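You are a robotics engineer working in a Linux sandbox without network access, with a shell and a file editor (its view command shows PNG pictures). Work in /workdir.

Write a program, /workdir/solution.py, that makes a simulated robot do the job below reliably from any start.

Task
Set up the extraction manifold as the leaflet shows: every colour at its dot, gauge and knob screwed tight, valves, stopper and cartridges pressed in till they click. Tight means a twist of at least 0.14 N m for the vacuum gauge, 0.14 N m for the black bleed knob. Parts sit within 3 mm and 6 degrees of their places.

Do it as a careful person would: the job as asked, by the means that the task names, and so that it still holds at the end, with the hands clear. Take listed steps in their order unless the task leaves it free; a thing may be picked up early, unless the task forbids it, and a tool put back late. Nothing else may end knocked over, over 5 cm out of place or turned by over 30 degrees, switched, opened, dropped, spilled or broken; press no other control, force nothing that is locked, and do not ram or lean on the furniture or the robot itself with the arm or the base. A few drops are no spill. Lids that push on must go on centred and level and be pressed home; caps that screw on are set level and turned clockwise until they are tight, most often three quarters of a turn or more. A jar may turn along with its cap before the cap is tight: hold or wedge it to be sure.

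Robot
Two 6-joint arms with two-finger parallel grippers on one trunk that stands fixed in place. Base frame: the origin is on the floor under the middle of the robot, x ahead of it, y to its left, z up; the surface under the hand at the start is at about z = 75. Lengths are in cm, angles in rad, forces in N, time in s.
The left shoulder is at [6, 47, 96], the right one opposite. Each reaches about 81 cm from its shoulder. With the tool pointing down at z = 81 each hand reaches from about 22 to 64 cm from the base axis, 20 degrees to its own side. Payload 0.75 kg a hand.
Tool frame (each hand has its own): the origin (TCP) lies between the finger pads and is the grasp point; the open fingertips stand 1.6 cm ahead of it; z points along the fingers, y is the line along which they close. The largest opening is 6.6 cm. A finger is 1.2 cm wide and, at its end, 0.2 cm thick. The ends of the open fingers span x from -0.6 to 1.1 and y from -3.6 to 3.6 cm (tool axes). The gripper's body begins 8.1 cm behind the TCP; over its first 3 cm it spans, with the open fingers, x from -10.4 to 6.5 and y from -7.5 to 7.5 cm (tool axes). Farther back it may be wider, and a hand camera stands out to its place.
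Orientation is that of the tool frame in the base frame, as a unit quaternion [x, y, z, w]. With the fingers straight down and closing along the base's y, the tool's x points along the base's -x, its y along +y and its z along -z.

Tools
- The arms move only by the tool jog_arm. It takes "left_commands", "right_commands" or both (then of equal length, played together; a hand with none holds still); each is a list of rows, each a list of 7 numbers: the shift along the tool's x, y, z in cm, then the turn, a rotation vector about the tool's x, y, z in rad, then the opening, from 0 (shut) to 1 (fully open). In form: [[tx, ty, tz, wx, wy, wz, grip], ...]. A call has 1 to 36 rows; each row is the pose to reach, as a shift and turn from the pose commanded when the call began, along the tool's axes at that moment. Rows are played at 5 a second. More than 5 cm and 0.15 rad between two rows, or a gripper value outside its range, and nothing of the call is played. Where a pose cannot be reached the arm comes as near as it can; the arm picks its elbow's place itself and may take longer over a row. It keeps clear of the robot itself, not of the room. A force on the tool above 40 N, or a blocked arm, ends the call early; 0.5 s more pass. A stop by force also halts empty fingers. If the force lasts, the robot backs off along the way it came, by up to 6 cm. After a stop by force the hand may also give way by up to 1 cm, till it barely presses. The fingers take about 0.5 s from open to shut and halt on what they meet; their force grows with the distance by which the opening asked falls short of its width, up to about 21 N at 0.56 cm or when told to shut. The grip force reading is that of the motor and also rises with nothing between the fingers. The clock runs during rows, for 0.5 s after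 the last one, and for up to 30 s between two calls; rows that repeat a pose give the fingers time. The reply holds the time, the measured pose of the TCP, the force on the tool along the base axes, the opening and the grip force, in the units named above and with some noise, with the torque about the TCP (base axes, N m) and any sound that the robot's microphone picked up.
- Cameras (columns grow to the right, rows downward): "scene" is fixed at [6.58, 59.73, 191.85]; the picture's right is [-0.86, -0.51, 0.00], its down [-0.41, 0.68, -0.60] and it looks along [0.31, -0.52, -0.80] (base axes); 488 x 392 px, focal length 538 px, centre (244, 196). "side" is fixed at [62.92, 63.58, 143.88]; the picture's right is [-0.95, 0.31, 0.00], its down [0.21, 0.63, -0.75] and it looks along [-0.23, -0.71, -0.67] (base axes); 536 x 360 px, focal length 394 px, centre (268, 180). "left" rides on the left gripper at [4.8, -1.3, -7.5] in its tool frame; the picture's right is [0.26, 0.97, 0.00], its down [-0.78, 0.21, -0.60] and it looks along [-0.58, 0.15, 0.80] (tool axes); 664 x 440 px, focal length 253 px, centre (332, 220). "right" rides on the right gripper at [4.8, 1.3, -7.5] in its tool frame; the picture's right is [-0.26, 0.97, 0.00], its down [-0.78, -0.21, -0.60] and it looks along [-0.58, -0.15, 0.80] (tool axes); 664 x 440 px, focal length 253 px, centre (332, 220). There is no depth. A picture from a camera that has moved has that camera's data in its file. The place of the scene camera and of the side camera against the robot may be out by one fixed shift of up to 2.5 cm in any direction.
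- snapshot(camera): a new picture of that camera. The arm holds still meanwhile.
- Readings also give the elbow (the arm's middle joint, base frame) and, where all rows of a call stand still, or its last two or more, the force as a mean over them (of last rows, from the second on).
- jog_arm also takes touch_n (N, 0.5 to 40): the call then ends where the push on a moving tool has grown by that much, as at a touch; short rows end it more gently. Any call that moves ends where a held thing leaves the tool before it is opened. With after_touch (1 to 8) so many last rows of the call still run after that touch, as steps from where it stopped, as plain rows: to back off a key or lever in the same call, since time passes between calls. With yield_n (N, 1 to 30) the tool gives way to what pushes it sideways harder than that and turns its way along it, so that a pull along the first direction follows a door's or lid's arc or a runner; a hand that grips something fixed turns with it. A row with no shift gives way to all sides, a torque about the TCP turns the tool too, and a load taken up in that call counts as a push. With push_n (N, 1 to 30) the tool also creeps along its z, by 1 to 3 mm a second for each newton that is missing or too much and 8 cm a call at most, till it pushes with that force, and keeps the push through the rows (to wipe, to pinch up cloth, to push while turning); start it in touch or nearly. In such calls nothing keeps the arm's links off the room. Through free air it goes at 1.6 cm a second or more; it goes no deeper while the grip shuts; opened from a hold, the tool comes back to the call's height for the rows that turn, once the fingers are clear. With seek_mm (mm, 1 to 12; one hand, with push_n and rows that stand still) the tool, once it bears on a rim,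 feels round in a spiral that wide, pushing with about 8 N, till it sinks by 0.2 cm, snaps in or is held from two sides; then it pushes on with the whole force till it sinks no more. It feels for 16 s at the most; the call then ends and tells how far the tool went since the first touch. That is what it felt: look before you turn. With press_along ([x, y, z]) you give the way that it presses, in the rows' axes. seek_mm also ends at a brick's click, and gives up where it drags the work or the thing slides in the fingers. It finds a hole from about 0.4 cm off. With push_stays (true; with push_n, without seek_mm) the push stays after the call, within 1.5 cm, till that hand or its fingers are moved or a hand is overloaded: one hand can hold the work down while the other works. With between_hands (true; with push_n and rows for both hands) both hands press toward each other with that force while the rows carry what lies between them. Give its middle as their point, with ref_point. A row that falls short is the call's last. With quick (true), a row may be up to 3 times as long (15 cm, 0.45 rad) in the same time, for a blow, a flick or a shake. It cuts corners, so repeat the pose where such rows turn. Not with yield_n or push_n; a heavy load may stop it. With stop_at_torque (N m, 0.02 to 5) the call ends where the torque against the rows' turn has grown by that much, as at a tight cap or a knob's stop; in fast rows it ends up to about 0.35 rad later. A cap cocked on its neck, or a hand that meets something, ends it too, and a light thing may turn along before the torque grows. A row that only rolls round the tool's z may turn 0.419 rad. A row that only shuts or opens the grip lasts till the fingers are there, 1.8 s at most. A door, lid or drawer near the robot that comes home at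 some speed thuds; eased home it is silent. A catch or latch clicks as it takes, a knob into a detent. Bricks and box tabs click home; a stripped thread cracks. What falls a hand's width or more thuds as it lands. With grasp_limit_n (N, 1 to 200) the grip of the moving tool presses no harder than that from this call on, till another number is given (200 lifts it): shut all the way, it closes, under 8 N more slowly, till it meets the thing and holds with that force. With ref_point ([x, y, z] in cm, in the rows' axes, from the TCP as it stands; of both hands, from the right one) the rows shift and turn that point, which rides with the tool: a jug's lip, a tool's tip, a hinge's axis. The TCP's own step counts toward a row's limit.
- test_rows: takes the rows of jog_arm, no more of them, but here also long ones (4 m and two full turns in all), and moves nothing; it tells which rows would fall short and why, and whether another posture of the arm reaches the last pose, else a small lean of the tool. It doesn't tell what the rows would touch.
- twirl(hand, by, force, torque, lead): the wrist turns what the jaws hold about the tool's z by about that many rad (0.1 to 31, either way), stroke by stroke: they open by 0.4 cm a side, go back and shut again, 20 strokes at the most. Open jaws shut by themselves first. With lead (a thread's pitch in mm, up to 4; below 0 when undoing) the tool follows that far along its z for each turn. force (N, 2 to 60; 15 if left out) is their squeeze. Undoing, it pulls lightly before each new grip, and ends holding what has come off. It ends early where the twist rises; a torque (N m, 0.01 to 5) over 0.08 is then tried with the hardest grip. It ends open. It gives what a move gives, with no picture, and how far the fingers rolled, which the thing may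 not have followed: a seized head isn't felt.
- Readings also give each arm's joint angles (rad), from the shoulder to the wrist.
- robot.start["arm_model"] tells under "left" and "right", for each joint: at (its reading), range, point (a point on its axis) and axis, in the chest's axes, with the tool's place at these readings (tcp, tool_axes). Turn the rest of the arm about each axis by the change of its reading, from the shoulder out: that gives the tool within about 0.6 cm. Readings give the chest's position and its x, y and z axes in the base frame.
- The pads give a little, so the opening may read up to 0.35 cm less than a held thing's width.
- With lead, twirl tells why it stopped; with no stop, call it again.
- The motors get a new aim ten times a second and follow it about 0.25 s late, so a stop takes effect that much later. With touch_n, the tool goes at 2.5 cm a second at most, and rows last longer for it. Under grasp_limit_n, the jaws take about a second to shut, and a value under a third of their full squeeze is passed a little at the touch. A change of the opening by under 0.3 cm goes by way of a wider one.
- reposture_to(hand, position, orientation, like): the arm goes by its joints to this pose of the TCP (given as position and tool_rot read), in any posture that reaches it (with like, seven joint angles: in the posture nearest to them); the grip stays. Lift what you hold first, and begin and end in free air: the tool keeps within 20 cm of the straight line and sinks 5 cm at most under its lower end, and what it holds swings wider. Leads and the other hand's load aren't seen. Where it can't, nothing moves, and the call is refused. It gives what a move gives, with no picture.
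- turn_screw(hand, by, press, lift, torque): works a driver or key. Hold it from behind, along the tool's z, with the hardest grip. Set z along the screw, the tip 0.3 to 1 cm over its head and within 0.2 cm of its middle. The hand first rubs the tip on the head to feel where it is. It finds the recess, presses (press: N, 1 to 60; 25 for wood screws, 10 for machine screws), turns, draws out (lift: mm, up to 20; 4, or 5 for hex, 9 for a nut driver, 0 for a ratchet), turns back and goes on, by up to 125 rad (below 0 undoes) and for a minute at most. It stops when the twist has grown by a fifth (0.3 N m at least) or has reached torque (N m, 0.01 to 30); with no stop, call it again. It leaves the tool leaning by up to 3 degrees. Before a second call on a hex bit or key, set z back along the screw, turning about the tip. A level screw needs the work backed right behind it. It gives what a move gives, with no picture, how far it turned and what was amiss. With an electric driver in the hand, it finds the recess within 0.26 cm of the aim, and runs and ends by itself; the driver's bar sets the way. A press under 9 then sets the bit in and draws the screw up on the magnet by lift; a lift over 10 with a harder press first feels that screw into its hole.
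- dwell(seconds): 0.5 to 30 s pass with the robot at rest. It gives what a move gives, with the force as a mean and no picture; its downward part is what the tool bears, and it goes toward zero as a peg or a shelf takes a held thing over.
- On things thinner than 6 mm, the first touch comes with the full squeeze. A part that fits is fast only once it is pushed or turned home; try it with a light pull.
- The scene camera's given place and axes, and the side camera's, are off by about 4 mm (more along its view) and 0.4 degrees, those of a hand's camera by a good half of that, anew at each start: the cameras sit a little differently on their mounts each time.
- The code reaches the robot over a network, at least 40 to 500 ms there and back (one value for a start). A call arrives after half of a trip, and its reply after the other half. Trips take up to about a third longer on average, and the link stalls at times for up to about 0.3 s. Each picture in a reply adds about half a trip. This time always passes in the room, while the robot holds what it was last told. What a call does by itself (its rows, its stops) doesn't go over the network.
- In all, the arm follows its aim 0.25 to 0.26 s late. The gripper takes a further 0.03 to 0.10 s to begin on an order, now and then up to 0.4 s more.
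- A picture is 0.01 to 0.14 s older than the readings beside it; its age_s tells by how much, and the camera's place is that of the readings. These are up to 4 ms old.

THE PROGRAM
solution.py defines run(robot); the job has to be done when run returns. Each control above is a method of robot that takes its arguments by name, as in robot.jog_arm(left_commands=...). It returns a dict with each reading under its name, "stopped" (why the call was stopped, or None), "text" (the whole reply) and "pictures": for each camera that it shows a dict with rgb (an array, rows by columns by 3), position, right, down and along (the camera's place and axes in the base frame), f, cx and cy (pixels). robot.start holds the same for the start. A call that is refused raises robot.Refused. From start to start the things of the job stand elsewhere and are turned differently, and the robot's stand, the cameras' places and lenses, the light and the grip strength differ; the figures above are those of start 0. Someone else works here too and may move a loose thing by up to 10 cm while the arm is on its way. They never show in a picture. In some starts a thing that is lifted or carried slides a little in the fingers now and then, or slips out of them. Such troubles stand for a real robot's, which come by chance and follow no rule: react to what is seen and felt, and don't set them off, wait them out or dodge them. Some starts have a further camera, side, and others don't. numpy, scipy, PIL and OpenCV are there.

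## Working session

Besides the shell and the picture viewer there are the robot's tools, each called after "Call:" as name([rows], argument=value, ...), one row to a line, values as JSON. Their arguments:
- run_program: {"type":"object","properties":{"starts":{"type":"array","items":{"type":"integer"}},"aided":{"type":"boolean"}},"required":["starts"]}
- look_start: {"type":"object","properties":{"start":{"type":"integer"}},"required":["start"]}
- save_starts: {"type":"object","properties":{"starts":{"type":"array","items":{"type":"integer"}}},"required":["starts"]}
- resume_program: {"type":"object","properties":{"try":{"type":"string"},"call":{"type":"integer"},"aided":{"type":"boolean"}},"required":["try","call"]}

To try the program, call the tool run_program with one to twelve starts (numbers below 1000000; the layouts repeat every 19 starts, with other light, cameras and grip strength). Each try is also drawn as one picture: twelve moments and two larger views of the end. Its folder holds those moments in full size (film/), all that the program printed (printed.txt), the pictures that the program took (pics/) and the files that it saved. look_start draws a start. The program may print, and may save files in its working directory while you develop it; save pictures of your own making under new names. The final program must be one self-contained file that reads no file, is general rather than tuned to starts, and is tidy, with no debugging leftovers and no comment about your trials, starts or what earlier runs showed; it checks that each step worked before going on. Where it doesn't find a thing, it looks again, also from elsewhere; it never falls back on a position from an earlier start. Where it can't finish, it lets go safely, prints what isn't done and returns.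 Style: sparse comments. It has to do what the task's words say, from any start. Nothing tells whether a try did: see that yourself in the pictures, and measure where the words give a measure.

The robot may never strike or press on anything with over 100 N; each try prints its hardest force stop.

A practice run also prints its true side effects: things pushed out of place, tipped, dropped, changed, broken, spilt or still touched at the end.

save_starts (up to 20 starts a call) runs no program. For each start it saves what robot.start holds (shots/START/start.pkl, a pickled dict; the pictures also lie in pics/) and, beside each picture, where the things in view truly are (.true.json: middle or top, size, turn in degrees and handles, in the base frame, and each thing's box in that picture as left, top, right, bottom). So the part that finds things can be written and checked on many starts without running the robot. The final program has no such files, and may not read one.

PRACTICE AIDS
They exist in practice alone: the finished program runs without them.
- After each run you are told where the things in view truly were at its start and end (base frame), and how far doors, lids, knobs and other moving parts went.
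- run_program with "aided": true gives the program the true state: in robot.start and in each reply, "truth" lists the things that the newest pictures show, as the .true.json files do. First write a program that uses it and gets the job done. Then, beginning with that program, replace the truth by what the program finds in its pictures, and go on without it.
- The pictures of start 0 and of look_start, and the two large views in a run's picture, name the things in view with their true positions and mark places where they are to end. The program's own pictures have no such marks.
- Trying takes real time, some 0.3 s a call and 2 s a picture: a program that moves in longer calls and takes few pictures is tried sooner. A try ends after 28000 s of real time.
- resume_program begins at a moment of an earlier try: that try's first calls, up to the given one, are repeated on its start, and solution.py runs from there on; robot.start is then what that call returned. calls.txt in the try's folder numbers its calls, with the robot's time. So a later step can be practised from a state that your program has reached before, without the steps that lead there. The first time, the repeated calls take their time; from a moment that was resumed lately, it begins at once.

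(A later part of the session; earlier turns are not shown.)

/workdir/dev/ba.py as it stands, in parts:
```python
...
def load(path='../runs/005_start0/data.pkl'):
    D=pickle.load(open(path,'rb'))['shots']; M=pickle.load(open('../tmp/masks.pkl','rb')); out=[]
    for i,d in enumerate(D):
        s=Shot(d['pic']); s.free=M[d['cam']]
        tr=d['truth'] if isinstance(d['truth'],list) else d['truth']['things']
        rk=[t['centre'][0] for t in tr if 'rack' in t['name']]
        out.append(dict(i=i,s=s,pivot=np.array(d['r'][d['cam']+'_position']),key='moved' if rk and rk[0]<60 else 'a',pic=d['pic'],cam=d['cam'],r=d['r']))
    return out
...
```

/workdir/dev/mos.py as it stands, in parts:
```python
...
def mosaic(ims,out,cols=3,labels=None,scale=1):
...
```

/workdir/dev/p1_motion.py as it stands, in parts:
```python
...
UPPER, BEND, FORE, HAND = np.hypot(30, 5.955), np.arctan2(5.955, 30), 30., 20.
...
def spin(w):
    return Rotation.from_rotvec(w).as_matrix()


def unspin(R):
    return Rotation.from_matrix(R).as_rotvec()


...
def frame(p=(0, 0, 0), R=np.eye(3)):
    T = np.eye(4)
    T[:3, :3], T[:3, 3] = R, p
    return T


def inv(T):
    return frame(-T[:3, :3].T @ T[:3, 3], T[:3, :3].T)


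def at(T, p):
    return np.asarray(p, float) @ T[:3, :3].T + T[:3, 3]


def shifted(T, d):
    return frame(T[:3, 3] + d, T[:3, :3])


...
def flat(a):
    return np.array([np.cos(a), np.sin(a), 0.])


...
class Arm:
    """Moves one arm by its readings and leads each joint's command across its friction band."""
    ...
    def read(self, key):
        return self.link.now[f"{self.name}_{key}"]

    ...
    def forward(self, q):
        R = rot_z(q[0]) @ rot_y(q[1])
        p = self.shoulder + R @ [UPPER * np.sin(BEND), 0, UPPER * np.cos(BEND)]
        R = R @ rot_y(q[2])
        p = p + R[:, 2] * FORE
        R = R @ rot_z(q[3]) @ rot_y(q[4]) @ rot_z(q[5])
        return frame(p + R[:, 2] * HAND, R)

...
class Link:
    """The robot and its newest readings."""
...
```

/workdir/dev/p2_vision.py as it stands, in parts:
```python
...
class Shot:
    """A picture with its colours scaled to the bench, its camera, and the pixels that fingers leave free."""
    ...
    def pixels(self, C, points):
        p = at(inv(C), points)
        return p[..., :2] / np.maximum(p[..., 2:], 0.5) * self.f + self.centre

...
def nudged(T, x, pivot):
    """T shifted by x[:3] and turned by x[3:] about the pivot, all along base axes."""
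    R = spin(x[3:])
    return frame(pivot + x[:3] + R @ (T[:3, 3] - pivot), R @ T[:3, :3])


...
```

View /workdir/start0/pics/000_scene.png

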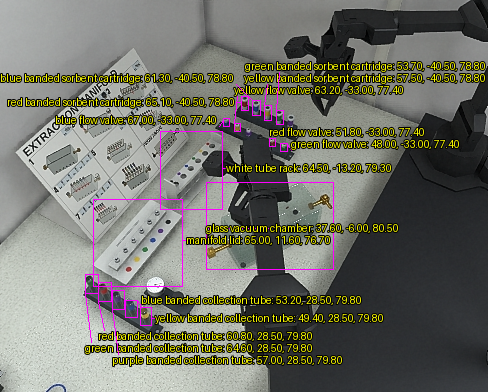

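```bash
cd /workdir; cat dev/dbg.py dev/e4.py dev/vlib.py dev/mos.py dev/crop.py; cat dev/ba.py; ls runs; ls runs/007_start0; python3 -c "
import json
d=json.load(open('shots/0/pics/000_scene.true.json')) if __import__('os').path.exists('shots/0/pics/000_scene.true.json') else None
print(str(d)[:1500])
"; ls shots/0 shots/0/pics
```

```text
import pickle, time
np.set_printoptions(linewidth=200,suppress=True,precision=2)
LOG=[]; SHOTS=[]; TRUTH={}
_call=Link.call
def _truth(r):
    t=r.get('truth')
    if t:
        for x in (t if isinstance(t,list) else t.get('things',[])): TRUTH[x['name']]=x
def call(self,name,**o):
    r=_call(self,name,**o); _truth(r)
    LOG.append(dict(name=name,o=o,r={k:v for k,v in r.items() if k!='pictures'}))
    return r
Link.call=call
def picture(self,camera,tag=''):
    r=self.robot.snapshot(camera=camera); _truth(r); p=r['pictures'][camera]
    LOG.append(dict(name='snapshot',o=camera,r={}))
    SHOTS.append(dict(cam=camera,tag=tag,n=len(LOG),pic=p,r={k:v for k,v in self.now.items() if k!='pictures'},truth=r.get('truth')))
    return p
Link.picture=picture
def extra(r):
    import re
    return ' | '.join(l for l in r['text'].split('\n') if not re.match(r'(left|right)_(position|tool_rot|force|ft_torque|opening|grip_force|joint angles|elbow)|chest|clock|truth|(left|right) joints allow',l))
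def save(): pickle.dump(dict(log=LOG,shots=SHOTS),open('data.pkl','wb'))
def run(robot):
  try:
    L=Link(robot); _truth(robot.start)
    left,right=Arm(L,'left'),Arm(L,'right')
    left.reposture(tool([28,45,105],0))
    c=TRUTH['glass vacuum chamber']; C=frame([*c['centre'][:2],75],rot_z(np.radians(c['yaw'])))
    a=right
    def mv(T,tag,**k):
        s=a.move(T,**k); print(tag,'err',a.pose[:3,3]-T[:3,3],unspin(a.pose[:3,:3]@T[:3,:3].T)*1000,((a.joints-a.command)*1000).round(),a.read('force'),s,extra(L.now))
    # wall nearer to the right shoulder
    P=min((at(C,[0,s*4.6,10.5]) for s in (-1,1)),key=lambda p:np.linalg.norm(p-a.shoulder))
    f=min((np.radians(c['yaw'])+k*np.pi for k in (-1,0,1)),key=lambda f:abs(wrap(f-a.bearing(P))))
    a.reposture(tool([30,-25,102],0.5))
    G=tool(P,f)
    mv(shifted(G,[0,0,7]),'above')
    for k in range(4): mv(shifted(G,[0,0,7]),'corr')
    a.jaws(3.5); L.picture('right')
    mv(G,'down',step=1)
    for k in range(3): mv(G,'corr')
    print('shut',a.jaws(0),a.read('grip_force')); L.picture('right')
    for k in range(1,5):
        mv(tool(P+np.array([-1.5,1.5,0])*k,f),'drag',step=0.7)
    L.picture('scene'); print(TRUTH['glass vacuum chamber'])
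    P=a.pose[:3,3]
    for k in range(1,5):
        mv(tool(P,f+0.2*k*np.sign(a.bearing(P)-f)),'turn',step=0.7)
    L.picture('scene'); print(TRUTH['glass vacuum chamber'])
    T=a.pose
    for k in range(1,5):
        mv(shifted(T,[0,0,0.5*k]),'lift',step=0.7)
    L.picture('side'); L.picture('right'); print(TRUTH['glass vacuum chamber'])
    mv(T,'down',step=0.5)
    a.jaws(3.5); mv(shifted(a.pose,[0,0,8]),'up')
  finally: save()
import os
for f in ('p1_motion.py','p2_vision.py','models0.py'): exec(open('/workdir/dev/'+f).read())
import pickle,json
from mos import mosaic
np.set_printoptions(linewidth=200,suppress=True,precision=2)
def darkmask(shot,pic):
    g=cv2.GaussianBlur(pic['rgb'].astype(np.float32),(0,0),1)
    return g
def overlay(shot,C,solids,pic,s=3,crop=None,fit=None):
    im=cv2.resize(pic['rgb'],None,fx=s,fy=s,interpolation=cv2.INTER_CUBIC)
    im=(255*(im/255.)**0.75).astype(np.uint8)
    o=fit.outline if fit is not None else Outline(shot,C,solids,0.02)
    uv=shot.pixels(C,o.points)
    for k,p in enumerate((uv+0.5)*s-0.5):
        col=(0,255,0) if fit is None or fit.good[k]>0.5 else (255,0,0)
        cv2.circle(im,(int(round(p[0])),int(round(p[1]))),1,col,-1)
    if crop:
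        c=((uv.min(0)+uv.max(0))/2*s).astype(int) if len(uv) else np.array([0,0])
        x=int(np.clip(c[0]-crop[0]//2,0,im.shape[1]-crop[0]));y=int(np.clip(c[1]-crop[1]//2,0,im.shape[0]-crop[1]))
        im=im[y:y+crop[1],x:x+crop[0]]
    return im
import pickle,sys,numpy as np
from PIL import Image,ImageDraw
def mosaic(ims,out,cols=3,labels=None,scale=1):
    w=max(i.shape[1] for i in ims); h=max(i.shape[0] for i in ims)
    w=int(w*scale);h=int(h*scale)
    M=Image.new('RGB',(w*cols,h*((len(ims)+cols-1)//cols)))
    for j,i in enumerate(ims):
        im=Image.fromarray(np.ascontiguousarray(i))
        if scale!=1: im=im.resize((int(im.width*scale),int(im.height*scale)),Image.LANCZOS)
        if labels: ImageDraw.Draw(im).text((3,3),str(labels[j]),fill=(255,0,0))
        M.paste(im,(w*(j%cols),h*(j//cols)))
    M.save(out)
if __name__=='__main__':
    D=pickle.load(open(sys.argv[1],'rb'))['shots']; idx=eval(sys.argv[2])
    mosaic([D[i]['pic']['rgb'] for i in idx],'/workdir/tmp/m.png',int(sys.argv[3]) if len(sys.argv)>3 else 3,[f"{i} {D[i]['tag']}" for i in idx],float(sys.argv[4]) if len(sys.argv)>4 else 1)
import pickle,sys,numpy as np,cv2
from mos import mosaic
def crop(im,x,y,w,h,s):
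    return cv2.resize(np.ascontiguousarray(im[max(0,y):y+h,max(0,x):x+w]),None,fx=s,fy=s,interpolation=cv2.INTER_CUBIC)
if __name__=='__main__':
    D=pickle.load(open(sys.argv[1],'rb'))['shots']; L=eval(sys.argv[2]); w,h,s=eval(sys.argv[3])
    g=float(sys.argv[5]) if len(sys.argv)>5 else 1
    mosaic([(255*(crop(D[i]['pic']['rgb'],x,y,w,h,s)/255.)**g).astype(np.uint8) for i,x,y in L],'/workdir/tmp/m.png',int(sys.argv[4]),[str(l) for l in L])
from vlib import *
rad=np.radians
def bundle(shots,build,P,free,sig,wins,prior=(0.5,0.05),verbose=True):
    """shots: dicts with s (Shot), C, pivot, key; build(P,key)->solids"""
    P0=dict(P)
    for win in wins:
        n=len(free); H=np.diag([1/sig.get(k,0.4)**2 for k in free]); g=np.array([(P0[k]-P[k])/sig.get(k,0.4)**2 for k in free])
        cache={}; rec=[]
        for d in shots:
            key=d['key']
            if key not in cache:
                sol=build(P,key); A=lambda S:(np.array([s.T for s in S]),np.array([s.half for s in S]))
                cache[key]=(sol,A(sol),[A(build({**P,k:P[k]+1e-3},key)) for k in free])
            sol,(T0,h0),pert=cache[key]; s=d['s']
            x=d.setdefault('x',np.zeros(6)); C=nudged(s.T,x,d['pivot'])
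            o=Outline(s,C,sol,0.07); uv=s.pixels(C,o.points); k=o.owner
            u=np.einsum('nji,nj->ni',T0[k,:3,:3],o.points-T0[k,:3,3])/h0[k]
            off,cl=o.measure(s,uv,win)
            Jp=np.stack([((s.pixels(C,np.einsum('nij,nj->ni',T[k,:3,:3],u*h[k])+T[k,:3,3])-uv)*o.normal).sum(1)/1e-3 for T,h in pert],1)
            Jc=np.stack([((s.pixels(nudged(s.T,x+1e-4*e,d['pivot']),o.points)-uv)*o.normal).sum(1)/1e-4 for e in np.eye(6)],1)
            rec.append((d,Jp,Jc,off,cl*o.weight,off.copy()))
        pc=np.diag([prior[0]**-2]*3+[prior[1]**-2]*3)
        for sc in (win*0.7,win/2,max(win/3,0.5)):
            HH=H.copy(); gg=g.copy(); tmp=[]
            for d,Jp,Jc,off,w0,res in rec:
                w=w0/(1+(res/sc)**2)**2
                Hc=np.linalg.inv(Jc.T@(Jc*w[:,None])+pc); B=Jp.T@(Jc*w[:,None]); gc=Jc.T@(w*off)-pc@d['x']
                HH+=Jp.T@(Jp*w[:,None])-B@Hc@B.T; gg+=Jp.T@(w*off)-B@Hc@gc; tmp.append((Hc,B,gc))
            dp=np.linalg.solve(HH,gg); dcs=[]
            for (d,Jp,Jc,off,w0,res),(Hc,B,gc) in zip(rec,tmp):
                dc=Hc@(gc-B.T@dp); res[:]=off-Jp@dp-Jc@dc; dcs.append(dc); d['sd']=np.sqrt(np.diag(Hc))
        for k,v in zip(free,dp): P[k]+=v
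        for (d,Jp,Jc,off,w0,res),dc in zip(rec,dcs):
            d['x']=d['x']+dc; d['share']=((abs(res)<0.8)*w0).sum()/max(1e-6,w0.sum()); d['C']=nudged(d['s'].T,d['x'],d['pivot'])
        if verbose: print(win,'share',np.mean([d['share'] for d in shots]).round(3),flush=True)
    return dict(zip(free,np.sqrt(np.diag(np.linalg.inv(HH)))))
def world(P,key):
    OB=[(m_lid,frame([65+P['lx'],11.6+P['ly'],75],rot_z(rad(-91+P['la'])))),(m_rack,frame([64.5+P['rx'],-13.2+P['ry'],75],rot_z(rad(87+P['ra'])))),(m_valves,frame([57.5,-33,75])),(m_carts,frame([57.5,-40.5,75])),(m_tubes,frame([57,28.5,75])),(m_stand,frame([P['gx'],P['gy'],75])),(m_chamber,frame([37.6+P['cx'],-6+P['cy'],75],rot_z(rad(60+P['ca'])))@frame([-(P['p_g']-P['p_k'])/2,0,0]))]
    if key=='moved': OB[1]=(m_rack,frame([58.7+P['rx2'],-12.5+P['ry2'],75],rot_z(rad(87+P['ra']))))
    return sum([placed(m(P),T) for m,T in OB],[])
def load(path='../runs/005_start0/data.pkl'):
    D=pickle.load(open(path,'rb'))['shots']; M=pickle.load(open('../tmp/masks.pkl','rb')); out=[]
    for i,d in enumerate(D):
        s=Shot(d['pic']); s.free=M[d['cam']]
        tr=d['truth'] if isinstance(d['truth'],list) else d['truth']['things']
        rk=[t['centre'][0] for t in tr if 'rack' in t['name']]
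        out.append(dict(i=i,s=s,pivot=np.array(d['r'][d['cam']+'_position']),key='moved' if rk and rk[0]<60 else 'a',pic=d['pic'],cam=d['cam'],r=d['r']))
    return out
if __name__=='__main__':
    P.update(lx=0,ly=0,la=0,rx=0,ry=0,ra=0,rx2=0,ry2=0,cx=0,cy=0,ca=0,gx=53.3,gy=20.,vh_y=1.6,ch_y=1.6,th_y=1.6,g_z1=4.6,g_z0=2.4,k_z1=3.7,k_z0=2.2,t_z0=5.9,t_z1=7.9)
    S=load()
    for d in S:
        f=Fit(d['s'],d['s'].T,world(P,d['key']),np.eye(4),np.array([.5]*3+[.04]*3),d['pivot'],span=20)
        E=inv(f.T); d['x']=np.r_[at(E,d['pivot'])-d['pivot'],unspin(E[:3,:3])]
    free=[k for k in P if k!='c_off']
    sig=dict(lx=.03,ly=.03,la=.3,rx=.03,ry=.03,ra=.3,rx2=.05,ry2=.05,cx=.03,cy=.03,ca=.3,l_x=.03,l_y=.03,l_pz=.03,r_x=.03,r_y=.03,r_ez=.03,b_z1=.03,b_y=.03,v_top=.03,c_top=.03)
    sd=bundle(S,world,P,free,sig,[8,8,6,6,5,4,4,3,3,2,2,1.5])
    print(' '.join(f'{k}={P[k]:.2f}({sd[k]*100:.0f})' for k in free))
    for d in S: print(d['i'],d['cam'][0],d['x'][:3],np.degrees(d['x'][3:]),round(d['share'],2),d['sd'][:3].max().round(2))
    pickle.dump((P,[d['x'] for d in S]),open('../tmp/ba.pkl','wb'))
002_start6
003_start0
004_start0
005_start0
006_start0
007_start0
007_start2
007_start9
calls.txt
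data.pkl
film
film.png
pics
printed.txt
solution.py
{'time_s': 0.0, 'things': [{'name': 'glass vacuum chamber', 'centre': [37.6, -6.0, 80.5], 'size': [34.0, 9.8, 11.0], 'yaw': 60.0, 'tilt': 0, 'foot_top_z': [75.0, 86.0], 'box': [206, 182, 333, 269]}, {'name': 'white tube rack', 'centre': [64.5, -13.2, 79.3], 'size': [21.0, 8.2, 8.6], 'yaw': 87.0, 'tilt': 0, 'foot_top_z': [75.0, 83.6], 'box': [160, 131, 222, 209]}, {'name': 'manifold lid', 'centre': [65.0, 11.6, 76.7], 'size': [23.2, 10.4, 3.5], 'yaw': -91.0, 'tilt': 0, 'foot_top_z': [75.0, 78.5], 'box': [93, 199, 182, 286]}, {'name': 'red banded collection tube', 'centre': [60.8, 28.5, 79.8], 'size': [1.6, 1.5, 8.8], 'yaw': -90.0, 'tilt': 0, 'foot_top_z': [75.4, 84.2], 'box': [98, 282, 111, 301]}, {'name': 'yellow banded collection tube', 'centre': [49.4, 28.5, 79.8], 'size': [1.6, 1.5, 8.8], 'yaw': -90.0, 'tilt': 0, 'foot_top_z': [75.4, 84.2], 'box': [140, 307, 151, 325]}, {'name': 'green banded collection tube', 'centre': [64.6, 28.5, 79.8], 'size': [1.6, 1.5, 8.8], 'yaw': -90.0, 'tilt': 0, 'foot_top_z': [75.4, 84.2], 'box': [85, 274, 98, 293]}, {'name': 'blue banded collection tube', 'centre': [53.2, 28.5, 79.8], 'size': [1.6, 1.5, 8.8], 'yaw': -90.0, 'tilt': 0, 'foot_top_z': [75.4, 84.2], 'box': [125, 300, 137, 317]}, {'name': 'purple banded collection tube', 'centre': [57.0, 28.5, 79.8], 'size': [1.6, 1.5, 8.8], 'yaw': -90.0, 'tilt': 0, 'foot_top_z': [75.4, 84.2], 'box': [112, 290, 124, 309]}, {'name': 'red flow valve', 'centre': [51.8, -33.0, 77.4], 'size': [1.6, 1.6, 3.
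shots/0:
pics
start.pkl

shots/0/pics:
000_left.json
000_left.png
000_left.true.json
000_right.json
000_right.png
000_right.true.json
000_scene.json
000_scene.png
000_scene.true.json
000_side.json
000_side.png
000_side.true.json
```

```bash
cd /workdir/dev; python3 -c "
from vlib import *
ims=[];lab=[]
for k in range(19):
    S=pickle.load(open(f'../shots/{k}/start.pkl','rb'))
    ims.append(S['pictures']['scene']['rgb']); lab.append(k)
    if k==0: print(S.keys()); print(S['text'][:1500])
mosaic(ims[:12],'../tmp/m.png',4,lab[:12],0.9)
print([i.shape for i in ims])
"
```

```text
dict_keys(['stopped', 'text', 'clock', 'left_position', 'left_tool_rot', 'left_force', 'left_ft_torque', 'left_opening', 'left_grip_force', 'left_joint angles', 'left_elbow', 'right_position', 'right_tool_rot', 'right_force', 'right_ft_torque', 'right_opening', 'right_grip_force', 'right_joint angles', 'right_elbow', 'chest position', 'chest axes', 'pictures', 'arm_model'])
clock: 0.0
left_position: [35.05, 4.89, 100.55]
left_tool_rot: [0.001, 1.0, 0.005, -0.004]
left_force: [-0.2, 2.0, -0.7]
left_ft_torque: [-0.05, -0.01, 0.01]
left_opening: 6.6
left_grip_force: 0.1
left_joint angles: [0.967, 0.586, 0.0, 0.888, 0.002, 1.679, 0.965]
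left_elbow: [18.3, 29.19, 117.71]
right_position: [35.12, -27.31, 106.06]
right_tool_rot: [-0.001, 1.0, -0.003, -0.004]
right_force: [0.2, 0.4, 0.3]
right_ft_torque: [-0.01, -0.05, -0.03]
right_opening: 6.6
right_grip_force: 0.3
right_joint angles: [0.593, -0.019, 0.0, 1.593, 0.0, 1.58, 0.592]
right_elbow: [10.41, -44.01, 126.09]
chest position: [-0.0, -0.0, 96.01]
chest axes: [[1.0, 0.0, 0.0], [0.0, 1.0, 0.0], [0.0, 0.0, 1.0]]
[(392, 488, 3), (392, 488, 3), (392, 488, 3), (392, 488, 3), (392, 488, 3), (392, 488, 3), (392, 488, 3), (392, 488, 3), (392, 488, 3), (392, 488, 3), (392, 488, 3), (392, 488, 3), (392, 488, 3), (392, 488, 3), (392, 488, 3), (392, 488, 3), (392, 488, 3), (392, 488, 3), (392, 488, 3)]
```

View /workdir/tmp/m.png

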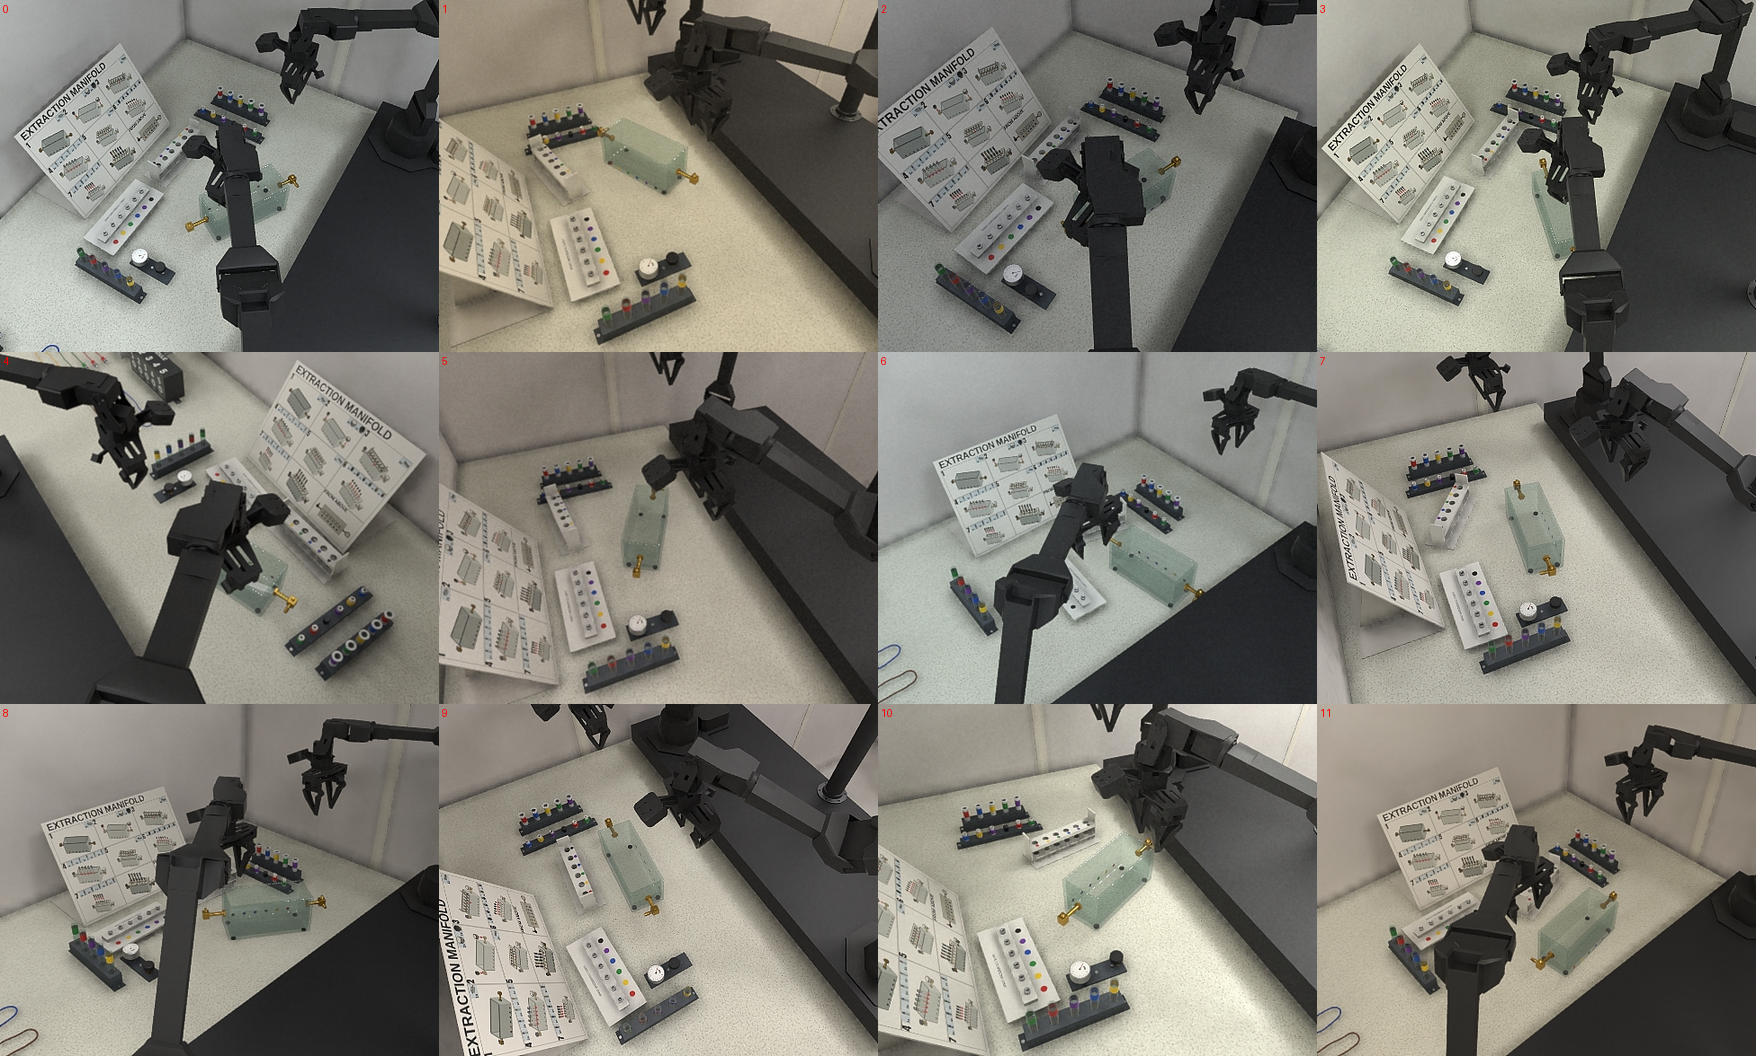

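```bash
cd /workdir/dev; cat > a4.py <<'EOF'
from ba import *
Pb,X=pickle.load(open('../tmp/ba.pkl','rb'))
S=load()
class R: pass
st=pickle.load(open('../shots/0/start.pkl','rb'))
rob=R(); rob.start=st; L=Link(rob)
for name in ('left','right'):
    a=Arm(L,name); rec=[]
    for d,x in zip(S,X):
        if d['cam']!=name: continue
        L.now=d['r']; q=a.joints; T=a.pose
        M=inv(T)@d['s'].T
        rec.append((q,T,M,nudged(d['s'].T,x,d['pivot']),d['i']))
    print(name,len(rec),'mount',np.mean([r[2][:3,3] for r in rec],0),np.std([r[2][:3,3] for r in rec],0))
    def feats(q):
        out=UPPER*np.sin(q[1]+BEND); el=FORE*np.sin(q[1]+q[2]); h=a.forward(q)[:3,2]@flat(q[0])*12
        return np.array([0,(out+el+h)/50,(el+h)/30,0,h/12,0])
    for mode in (0,1,2):
        def res(p,full=False):
            o=[]
            for q,T,M,C,i in rec:
                dq=p[:6]+(mode>0)*p[12:18]*feats(q)
                Tt=a.forward(q+dq)@inv(a.forward(q))@T
                Ct=Tt@frame(p[6:9],spin(p[9:12]))@M
                if mode>1: Ct=nudged(Ct,p[18:24],a.shoulder)
                E=C@inv(Ct); o.append(np.r_[at(E,Tt[:3,3])-Tt[:3,3],unspin(E[:3,:3])*15])
            if full: return np.array(o)
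            return np.r_[np.ravel(o)/0.06,p/np.r_[[.04]*6,[.25]*3,[.005]*3,[.02]*6,[.2]*3,[.005]*3]]
        r=least_squares(res,np.zeros(24),loss='soft_l1')
        o=res(r.x,True)
        print(mode,'dq deg',np.degrees(r.x[:6]),'mount',r.x[6:9],np.degrees(r.x[9:12]),'sag',np.degrees(r.x[12:18]),r.x[18:21],np.degrees(r.x[21:]))
        print('   rms cm',o[:,:3].std(0),'deg',np.degrees(o[:,3:].std(0)/15))
    for (q,T,M,C,i),e in zip(rec,o): print(i,q,e[:3],np.degrees(e[3:]/15))
EOF
python3 a4.py
```

```text
left 22 mount [ 4.78 -1.29 -7.54] [0.03 0.02 0.01]
0 dq deg [ 1.17 -0.8   1.17 -3.38 -1.13  0.49] mount [ 0.35  0.08 -0.04] [ 0.23 -0.12  0.01] sag [0. 0. 0. 0. 0. 0.] [0. 0. 0.] [0. 0. 0.]
   rms cm [0.12 0.07 0.06] deg [0.55 0.44 0.34]
1 dq deg [ 1.18 -1.18  1.   -3.38 -1.12  0.5 ] mount [0.35 0.08 0.02] [ 0.23 -0.09  0.01] sag [-0.    0.26  0.24  0.   -0.08  0.  ] [0. 0. 0.] [0. 0. 0.]
   rms cm [0.12 0.07 0.06] deg [0.54 0.45 0.34]
2 dq deg [ 1.08  0.4  -0.21 -3.21 -0.91  0.36] mount [ 0.37  0.05 -0.19] [ 0.2  -0.06  0.01] sag [-0.   -0.21  0.15  0.   -0.14  0.  ] [-0.29  0.28  0.05] [-0.2   0.04  0.01]
   rms cm [0.04 0.05 0.02] deg [0.54 0.43 0.33]
0 [-0.56  0.59  1.24  0.    1.33 -0.  ] [ 0.    0.03 -0.01] [-0.13  0.01 -0.06]
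1 [-0.55  0.71  1.21  0.    1.24  0.  ] [ 0.01  0.02 -0.02] [-0.07 -0.03 -0.02]
2 [-0.56  0.71  1.23 -0.    1.22  1.03] [0.01 0.01 0.01] [ 0.02 -0.03 -0.02]
3 [-0.56  0.34  2.07  0.04  0.08  0.3 ] [0.   0.03 0.01] [-0.    0.04  0.02]
4 [-0.54  0.68  1.21  0.01  1.27 -1.03] [-0.01  0.01 -0.02] [-0.05 -0.09 -0.05]
5 [-0.35  0.71  1.02 -0.    1.43 -0.  ] [-0.01 -0.   -0.03] [-0.04 -0.   -0.04]
6 [-0.34  0.61  1.33 -0.01  1.08 -1.21] [-0.    0.    0.01] [-0.08 -0.04 -0.03]
7 [-0.35  0.61  1.34  0.    1.07  1.22] [0.03 0.   0.  ] [-0.03 -0.03 -0.03]
8 [-0.39  0.29  1.97 -0.01  0.41  0.01] [ 0.01  0.01 -0.02] [ 0.02 -0.05 -0.02]
9 [-0.54  0.83  0.9   0.    1.08  0.  ] [-0.02  0.   -0.03] [ 0.01 -0.03 -0.01]
10 [-0.54  1.03  0.68 -0.    1.07 -0.52] [-0.02  0.01 -0.  ] [-0.   -0.17  0.05]
11 [-0.49  1.05  0.68 -0.    1.05 -0.52] [ 0.   -0.01 -0.  ] [-0.03 -0.13  0.02]
12 [-0.53  1.05  0.66 -0.    1.14  0.88] [-0.18 -0.23 -0.01] [ 2.58 -2.03  1.56]
13 [-0.55  1.02  0.73  0.01  1.07 -1.92] [0.03 0.01 0.02] [-0.01  0.06  0.07]
14 [-0.8   0.89  0.79 -0.    1.52  0.01] [0.03 0.   0.  ] [0.03 0.05 0.02]
15 [-0.81  0.89  0.8   0.    1.51  1.2 ] [0.01 0.01 0.04] [ 0.05  0.07 -0.  ]
16 [-0.78  0.54  1.45 -0.01  0.85 -0.85] [ 0.03 -0.03  0.05] [0.04 0.12 0.02]
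17 [-0.8   0.81  0.87  0.    1.48  2.26] [-0.01 -0.    0.01] [ 0.02  0.08 -0.  ]
18 [-1.01  0.64  1.01 -0.    1.37  0.01] [-0.02 -0.02  0.02] [ 0.06  0.02 -0.01]
19 [-0.97  0.66  0.91 -0.01  1.41  1.08] [-0.   -0.02 -0.02] [ 0.08  0.04 -0.02]
20 [-0.99  0.58  1.21 -0.01  1.06  2.29] [ 0.   -0.01  0.  ] [ 0.06  0.09 -0.  ]
21 [-1.03  0.5   1.37  0.01  0.98 -0.54] [-0.01  0.02  0.  ] [ 0.03  0.05 -0.01]
right 20 mount [ 4.8   1.26 -7.47] [0.04 0.04 0.02]
0 dq deg [-0.33  0.01 -0.12  0.84  0.13 -3.25] mount [0.16 0.05 0.27] [-0.06  0.1  -0.03] sag [0. 0. 0. 0. 0. 0.] [0. 0. 0.] [0. 0. 0.]
   rms cm [0.07 0.1  0.06] deg [0.56 0.56 0.22]
1 dq deg [-0.33 -0.12  0.42  0.84  0.19 -3.25] mount [0.15 0.04 0.31] [-0.06  0.07 -0.03] sag [-0.    0.14 -0.64  0.    0.23  0.  ] [0. 0. 0.] [0. 0. 0.]
   rms cm [0.07 0.1  0.05] deg [0.56 0.55 0.22]
2 dq deg [-0.07  0.06 -0.14  0.61 -0.02 -3.01] mount [0.16 0.04 0.19] [-0.03  0.07 -0.03] sag [-0.   -0.29  0.27  0.   -0.16  0.  ] [ 0.14 -0.06 -0.03] [ 0.15  0.28 -0.09]
   rms cm [0.06 0.08 0.03] deg [0.56 0.55 0.21]
22 [ 0.12  0.6   1.25  0.    1.31 -0.01] [-0.   -0.02 -0.  ] [ 0.   -0.03 -0.01]
23 [ 0.14  0.57  1.5  -0.    0.94 -1.21] [0.   0.01 0.03] [-0.05  0.03 -0.01]
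24 [0.12 0.57 1.5  0.01 0.94 1.2 ] [-0.02  0.    0.03] [-0.03  0.03  0.  ]
25 [ 0.15  0.29  2.11 -0.02  0.26  0.02] [ 0.02  0.02 -0.01] [-0.08  0.02 -0.02]
26 [ 0.27  0.73  1.15  0.    1.29 -0.  ] [ 0.01 -0.01 -0.03] [0.16 0.   0.  ]
27 [0.26 0.58 1.52 0.01 0.91 1.19] [-0.01 -0.01 -0.03] [ 0.04 -0.   -0.01]
28 [ 0.31  0.36  2.09 -0.01  0.21  0.01] [-0.    0.01 -0.01] [ 0.01  0.05 -0.03]
29 [ 0.29  0.52  1.53 -0.01  0.93 -1.19] [0.01 0.01 0.01] [-0.03  0.    0.01]
30 [0.53 0.75 0.95 0.   1.11 0.  ] [ 0.06  0.01 -0.04] [-0.02  0.09  0.05]
31 [0.53 0.94 0.73 0.   1.14 0.52] [-0.27  0.33  0.06] [-2.54 -2.49 -0.93]
32 [ 0.52  0.95  0.73  0.01  1.16 -0.88] [-0.01 -0.1   0.  ] [-0.1   0.02 -0.01]
33 [0.47 0.91 0.86 0.   1.08 1.91] [-0.  0.  0.] [ 0.03 -0.03  0.05]
34 [ 0.86  0.21  1.9   0.    1.07 -0.01] [ 0.01 -0.01 -0.02] [0.1  0.01 0.01]
35 [ 0.88  0.2   1.92  0.    1.06 -1.2 ] [-0.01 -0.03  0.07] [0.01 0.06 0.03]
36 [ 0.84 -0.04  2.26  0.01  0.6   1.02] [ 0.01  0.01 -0.03] [ 0.08 -0.08  0.02]
37 [ 0.86  0.16  1.94 -0.    1.06  2.09] [0.02 0.02 0.03] [ 0.06  0.11 -0.04]
38 [ 0.91  0.46  1.23  0.    1.47 -0.  ] [ 0.01 -0.02 -0.06] [ 0.09  0.02 -0.  ]
39 [ 0.96  0.34  1.49 -0.01  1.19  1.27] [ 0.03 -0.   -0.01] [0.06 0.05 0.02]
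40 [ 0.88  0.36  1.47  0.    1.16 -1.78] [-0.    0.03  0.  ] [0.02 0.04 0.03]
41 [ 0.92  0.39  1.46 -0.01  1.14 -3.04] [-0.02 -0.03 -0.  ] [0.13 0.   0.01]
```

```bash
cd /workdir/dev; python3 -c "
from vlib import *
D=pickle.load(open('../runs/007_start0/data.pkl','rb'))['shots']
E=pickle.load(open('../runs/005_start0/data.pkl','rb'))['shots']
L=[E[34],D[0],D[1],E[18]]
g=lambda i:(255*(i/255.)**0.55).astype(np.uint8)
mosaic([g(d['pic']['rgb']) for d in L],'../tmp/m.png',2,[d['cam']+str(d['r'][d['cam']+'_opening']) for d in L],1.4)
"
```

```text
(no output)
```

View /workdir/tmp/m.png

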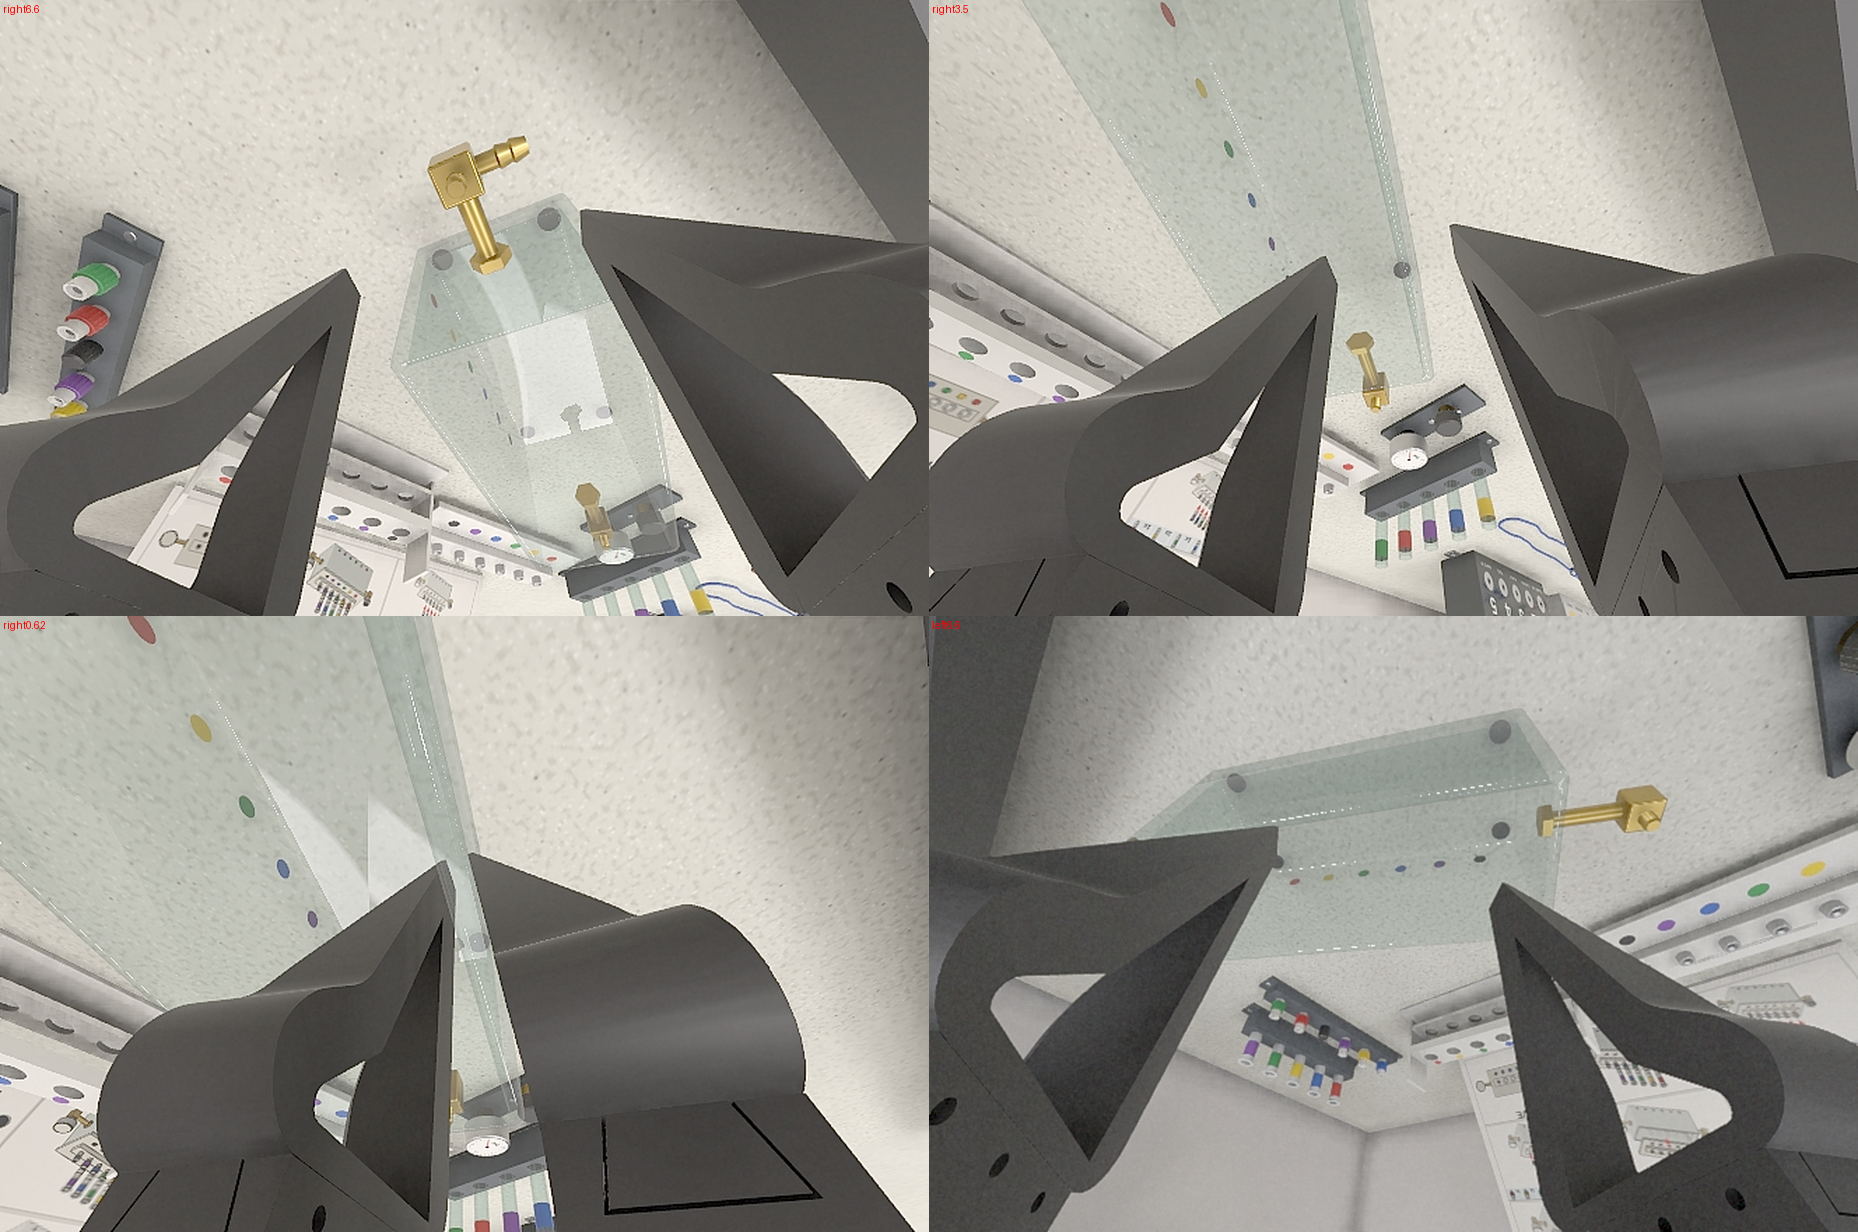

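```bash
cd /workdir/dev; cat > a5.py <<'EOF'
from vlib import *
from scipy.optimize import minimize
D=pickle.load(open('../runs/007_start0/data.pkl','rb'))['shots']
E=pickle.load(open('../runs/005_start0/data.pkl','rb'))['shots']
Ls=[E[34],D[0],D[1],E[18]]
st=pickle.load(open('../shots/0/start.pkl','rb'))
class R: pass
rob=R(); rob.start=st; L=Link(rob)
mount={'left':[0.36,0.06,-0.1],'right':[0.16,0.04,0.22]}
recs=[]
for d in Ls:
    a=Arm(L,d['cam']); L.now=d['r']; s=Shot(d['pic'])
    M=shifted(inv(a.pose)@s.T,mount[d['cam']])
    recs.append((s,M,a.read('opening'),d))
# tip corners picked from the pictures
def hulls(p,o,side):
    tx0,tx1,tz,tt,bx,bz,bt,cy,cz,cr,cx,ex=p
    A=[[x,y,tz] for x in (tx0,tx1) for y in (0,tt)]+[[x,y,bz] for x in (-bx,bx) for y in (0,bt)]
    ring=np.arange(12)*np.pi/6
    B=[[x,cy+cr*np.cos(t),cz+cr*np.sin(t)] for x in (-cx,cx) for t in ring]+[[x,y,-8.5] for x in (-cx,ex) for y in (0,4.)]+[[x,0,bz] for x in (-bx,bx)]
    return [(np.array(H)+[0,o/2,0])*[1,side,1] for H in (A,B)]
def draw(p,s,M,o,k=2):
    m=np.zeros((s.free.shape[0]*k,s.free.shape[1]*k),np.uint8)
    for side in (1,-1):
        for H in hulls(p,o,side):
            uv=(s.pixels(M,H)+0.5)*k-0.5
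            cv2.fillConvexPoly(m,cv2.convexHull(np.clip(np.round(uv*16),-1e5,1e5).astype(np.int32)),255,cv2.LINE_AA,4)
    return cv2.resize(m,None,fx=1/k,fy=1/k,interpolation=cv2.INTER_AREA)/255.
T=[]
for s,M,o,d in recs:
    dark=(s.rgb.max(2)<0.2).astype(np.uint8)
    dark=cv2.morphologyEx(dark,cv2.MORPH_OPEN,np.ones((2,2)))
    cs,_=cv2.findContours(dark,cv2.RETR_EXTERNAL,cv2.CHAIN_APPROX_NONE)
    f=np.zeros_like(dark)
    for c in cs:
        if cv2.contourArea(c)>8000: cv2.drawContours(f,[c],-1,1,-1)
    T.append(f.astype(float))
W=[np.ones_like(t) for t in T]
W[0][:190,500:]=0; W[1][:185,530:]=0; W[3][:180,:70]=0; W[0][380:,390:500]=0; W[1][390:,360:470]=0
for w in W: w[140:230,200:460]*=4
def cost(p): return sum((w*(draw(p,s,M,o,1)-t)**2).sum() for (s,M,o,d),t,w in zip(recs,T,W))
p=np.array([-0.6,0.6,1.6,0.2,1.7,-6,3,2.3,-5.5,1.5,1.7,1.7])
r=minimize(cost,p,method='Powell',options=dict(xtol=0.01,ftol=1e-3,maxfev=2500,direc=np.eye(12)*0.2)); p=r.x; print(r.fun,p)
ims=[]
for (s,M,o,d) in recs:
    im=(255*(d['pic']['rgb']/255.)**0.55).astype(np.uint8).copy()
    m=(draw(p,s,M,o)>0.5).astype(np.uint8); cs,_=cv2.findContours(m,cv2.RETR_LIST,cv2.CHAIN_APPROX_NONE); cv2.drawContours(im,cs,-1,(255,0,0),1)
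    ims.append(im)
mosaic(ims,'../tmp/m.png',2,None,1.1)
EOF
python3 a5.py
```

```text
98745.96839677046 [ 0.65  0.63  1.03  0.02  2.62 -5.35  2.79  1.23 -5.35  1.29  2.38 -0.58]
```

View /workdir/tmp/m.png

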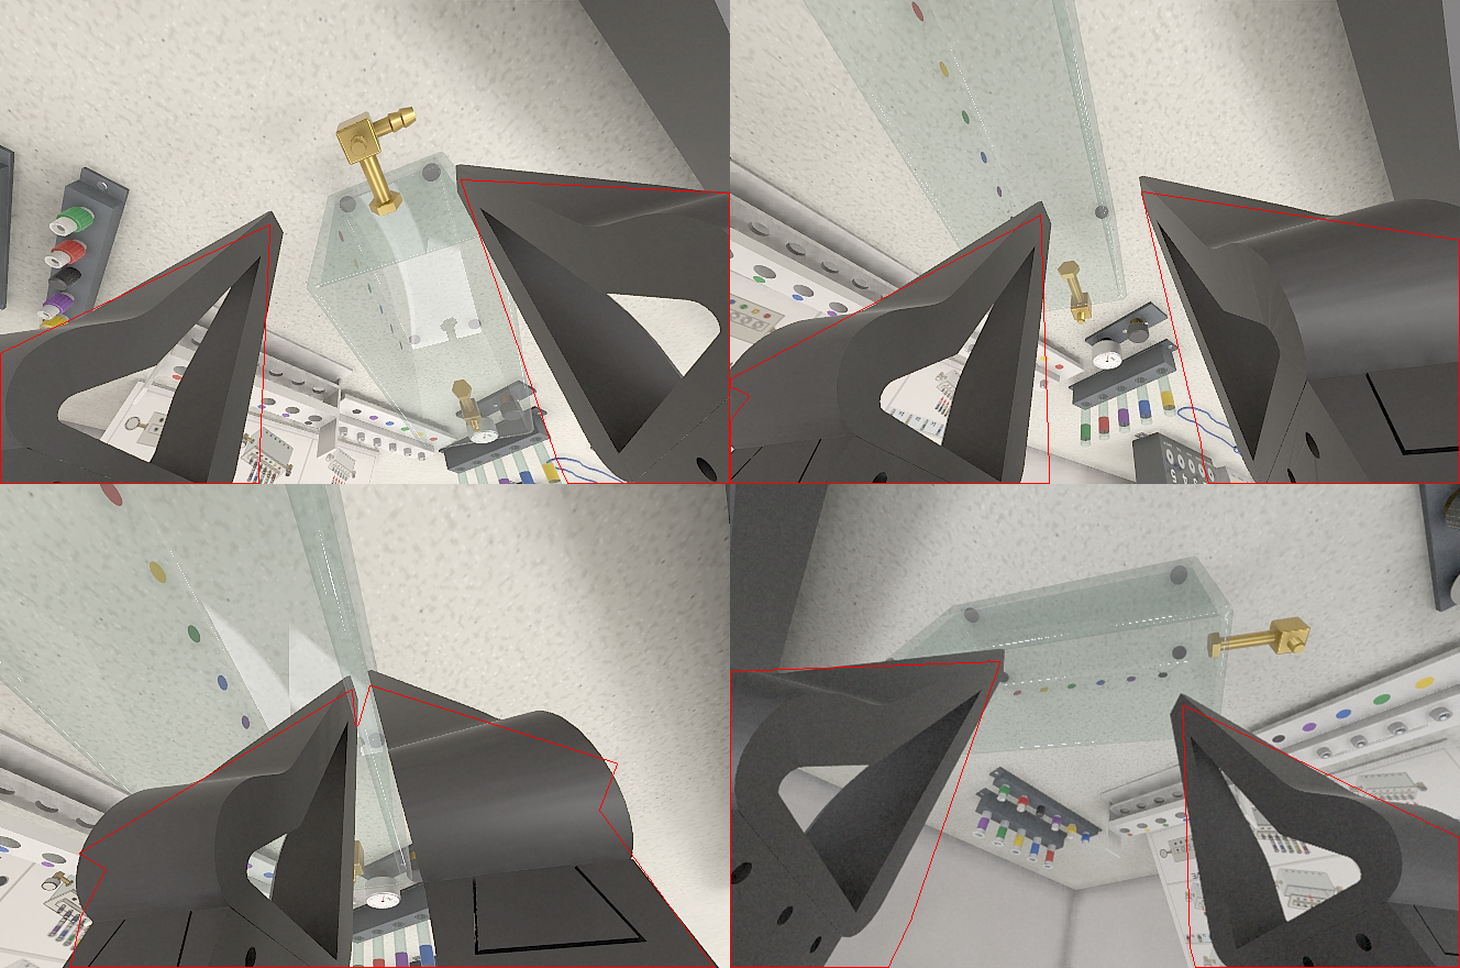

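```bash
cd /workdir/dev; cat >> a5.py <<'EOF'
EOF
python3 - <<'EOF'
src=open('/workdir/dev/a5.py').read().split('# tip corners')[0]
exec(src)
off=[(0,0),(929,0),(0,616),(929,616)]
def tri(obs,name):
    def res(p):
        o=[]
        for k,side,u,v in obs:
            s,M,op,d=recs[k]
            o+=list(s.pixels(M,np.array([p[0],side*(op/2+p[1]),p[2]]))-(np.array([u,v])-off[k])/1.4)
        return o
    r=least_squares(res,[0,0,0]); print(name,r.x,np.round(r.fun,1))
tri([(0,-1,345,268),(1,-1,1326,256),(2,-1,443,860),(0,1,583,209),(1,1,1452,225),(2,1,472,853),(3,-1,1277,826),(3,1,1504,883)],'tip far')
tri([(0,-1,360,296),(1,-1,1337,285),(2,-1,455,886),(0,1,582,242),(1,1,1457,257),(3,-1,1277,864),(3,1,1490,911)],'tip near')
tri([(0,-1,331,327),(1,-1,1317,316),(2,-1,442,921),(0,1,611,264),(1,1,1476,283),(3,-1,1249,877),(3,1,1516,936)],'hole apex')
tri([(0,1,788,577),(1,1,1596,586),(3,-1,1088,1160),(1,-1,1275,612)],'hole bottom')
EOF
```

```text
tip far [0.77 0.11 1.81] [ 0.3 -0.  -1.9  0.4  0.5  0.4 -0.8  1.3 -0.4  0.4  0.5  0.4 -0.3 -0.9 -0.2 -1.9]
tip near [-0.19  0.04  1.7 ] [ 0.4 -0.2 -0.2  0.2  0.1  3.2  0.5  2.4 -1.3  1.  -1.  -4.3 -0.4 -2.7]
hole apex [ 0.07  0.29 -0.02] [ 0.9 -0.1 -1.  -0.4 -0.4 -1.   1.   1.9 -1.8 -1.2 -1.1  0.4 -0.6  0.3]
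hole bottom [-1.97  0.86 -5.49] [-0.9  0.5  0.1 -0.5 -0.3  1.  -1.  -0.8]
```

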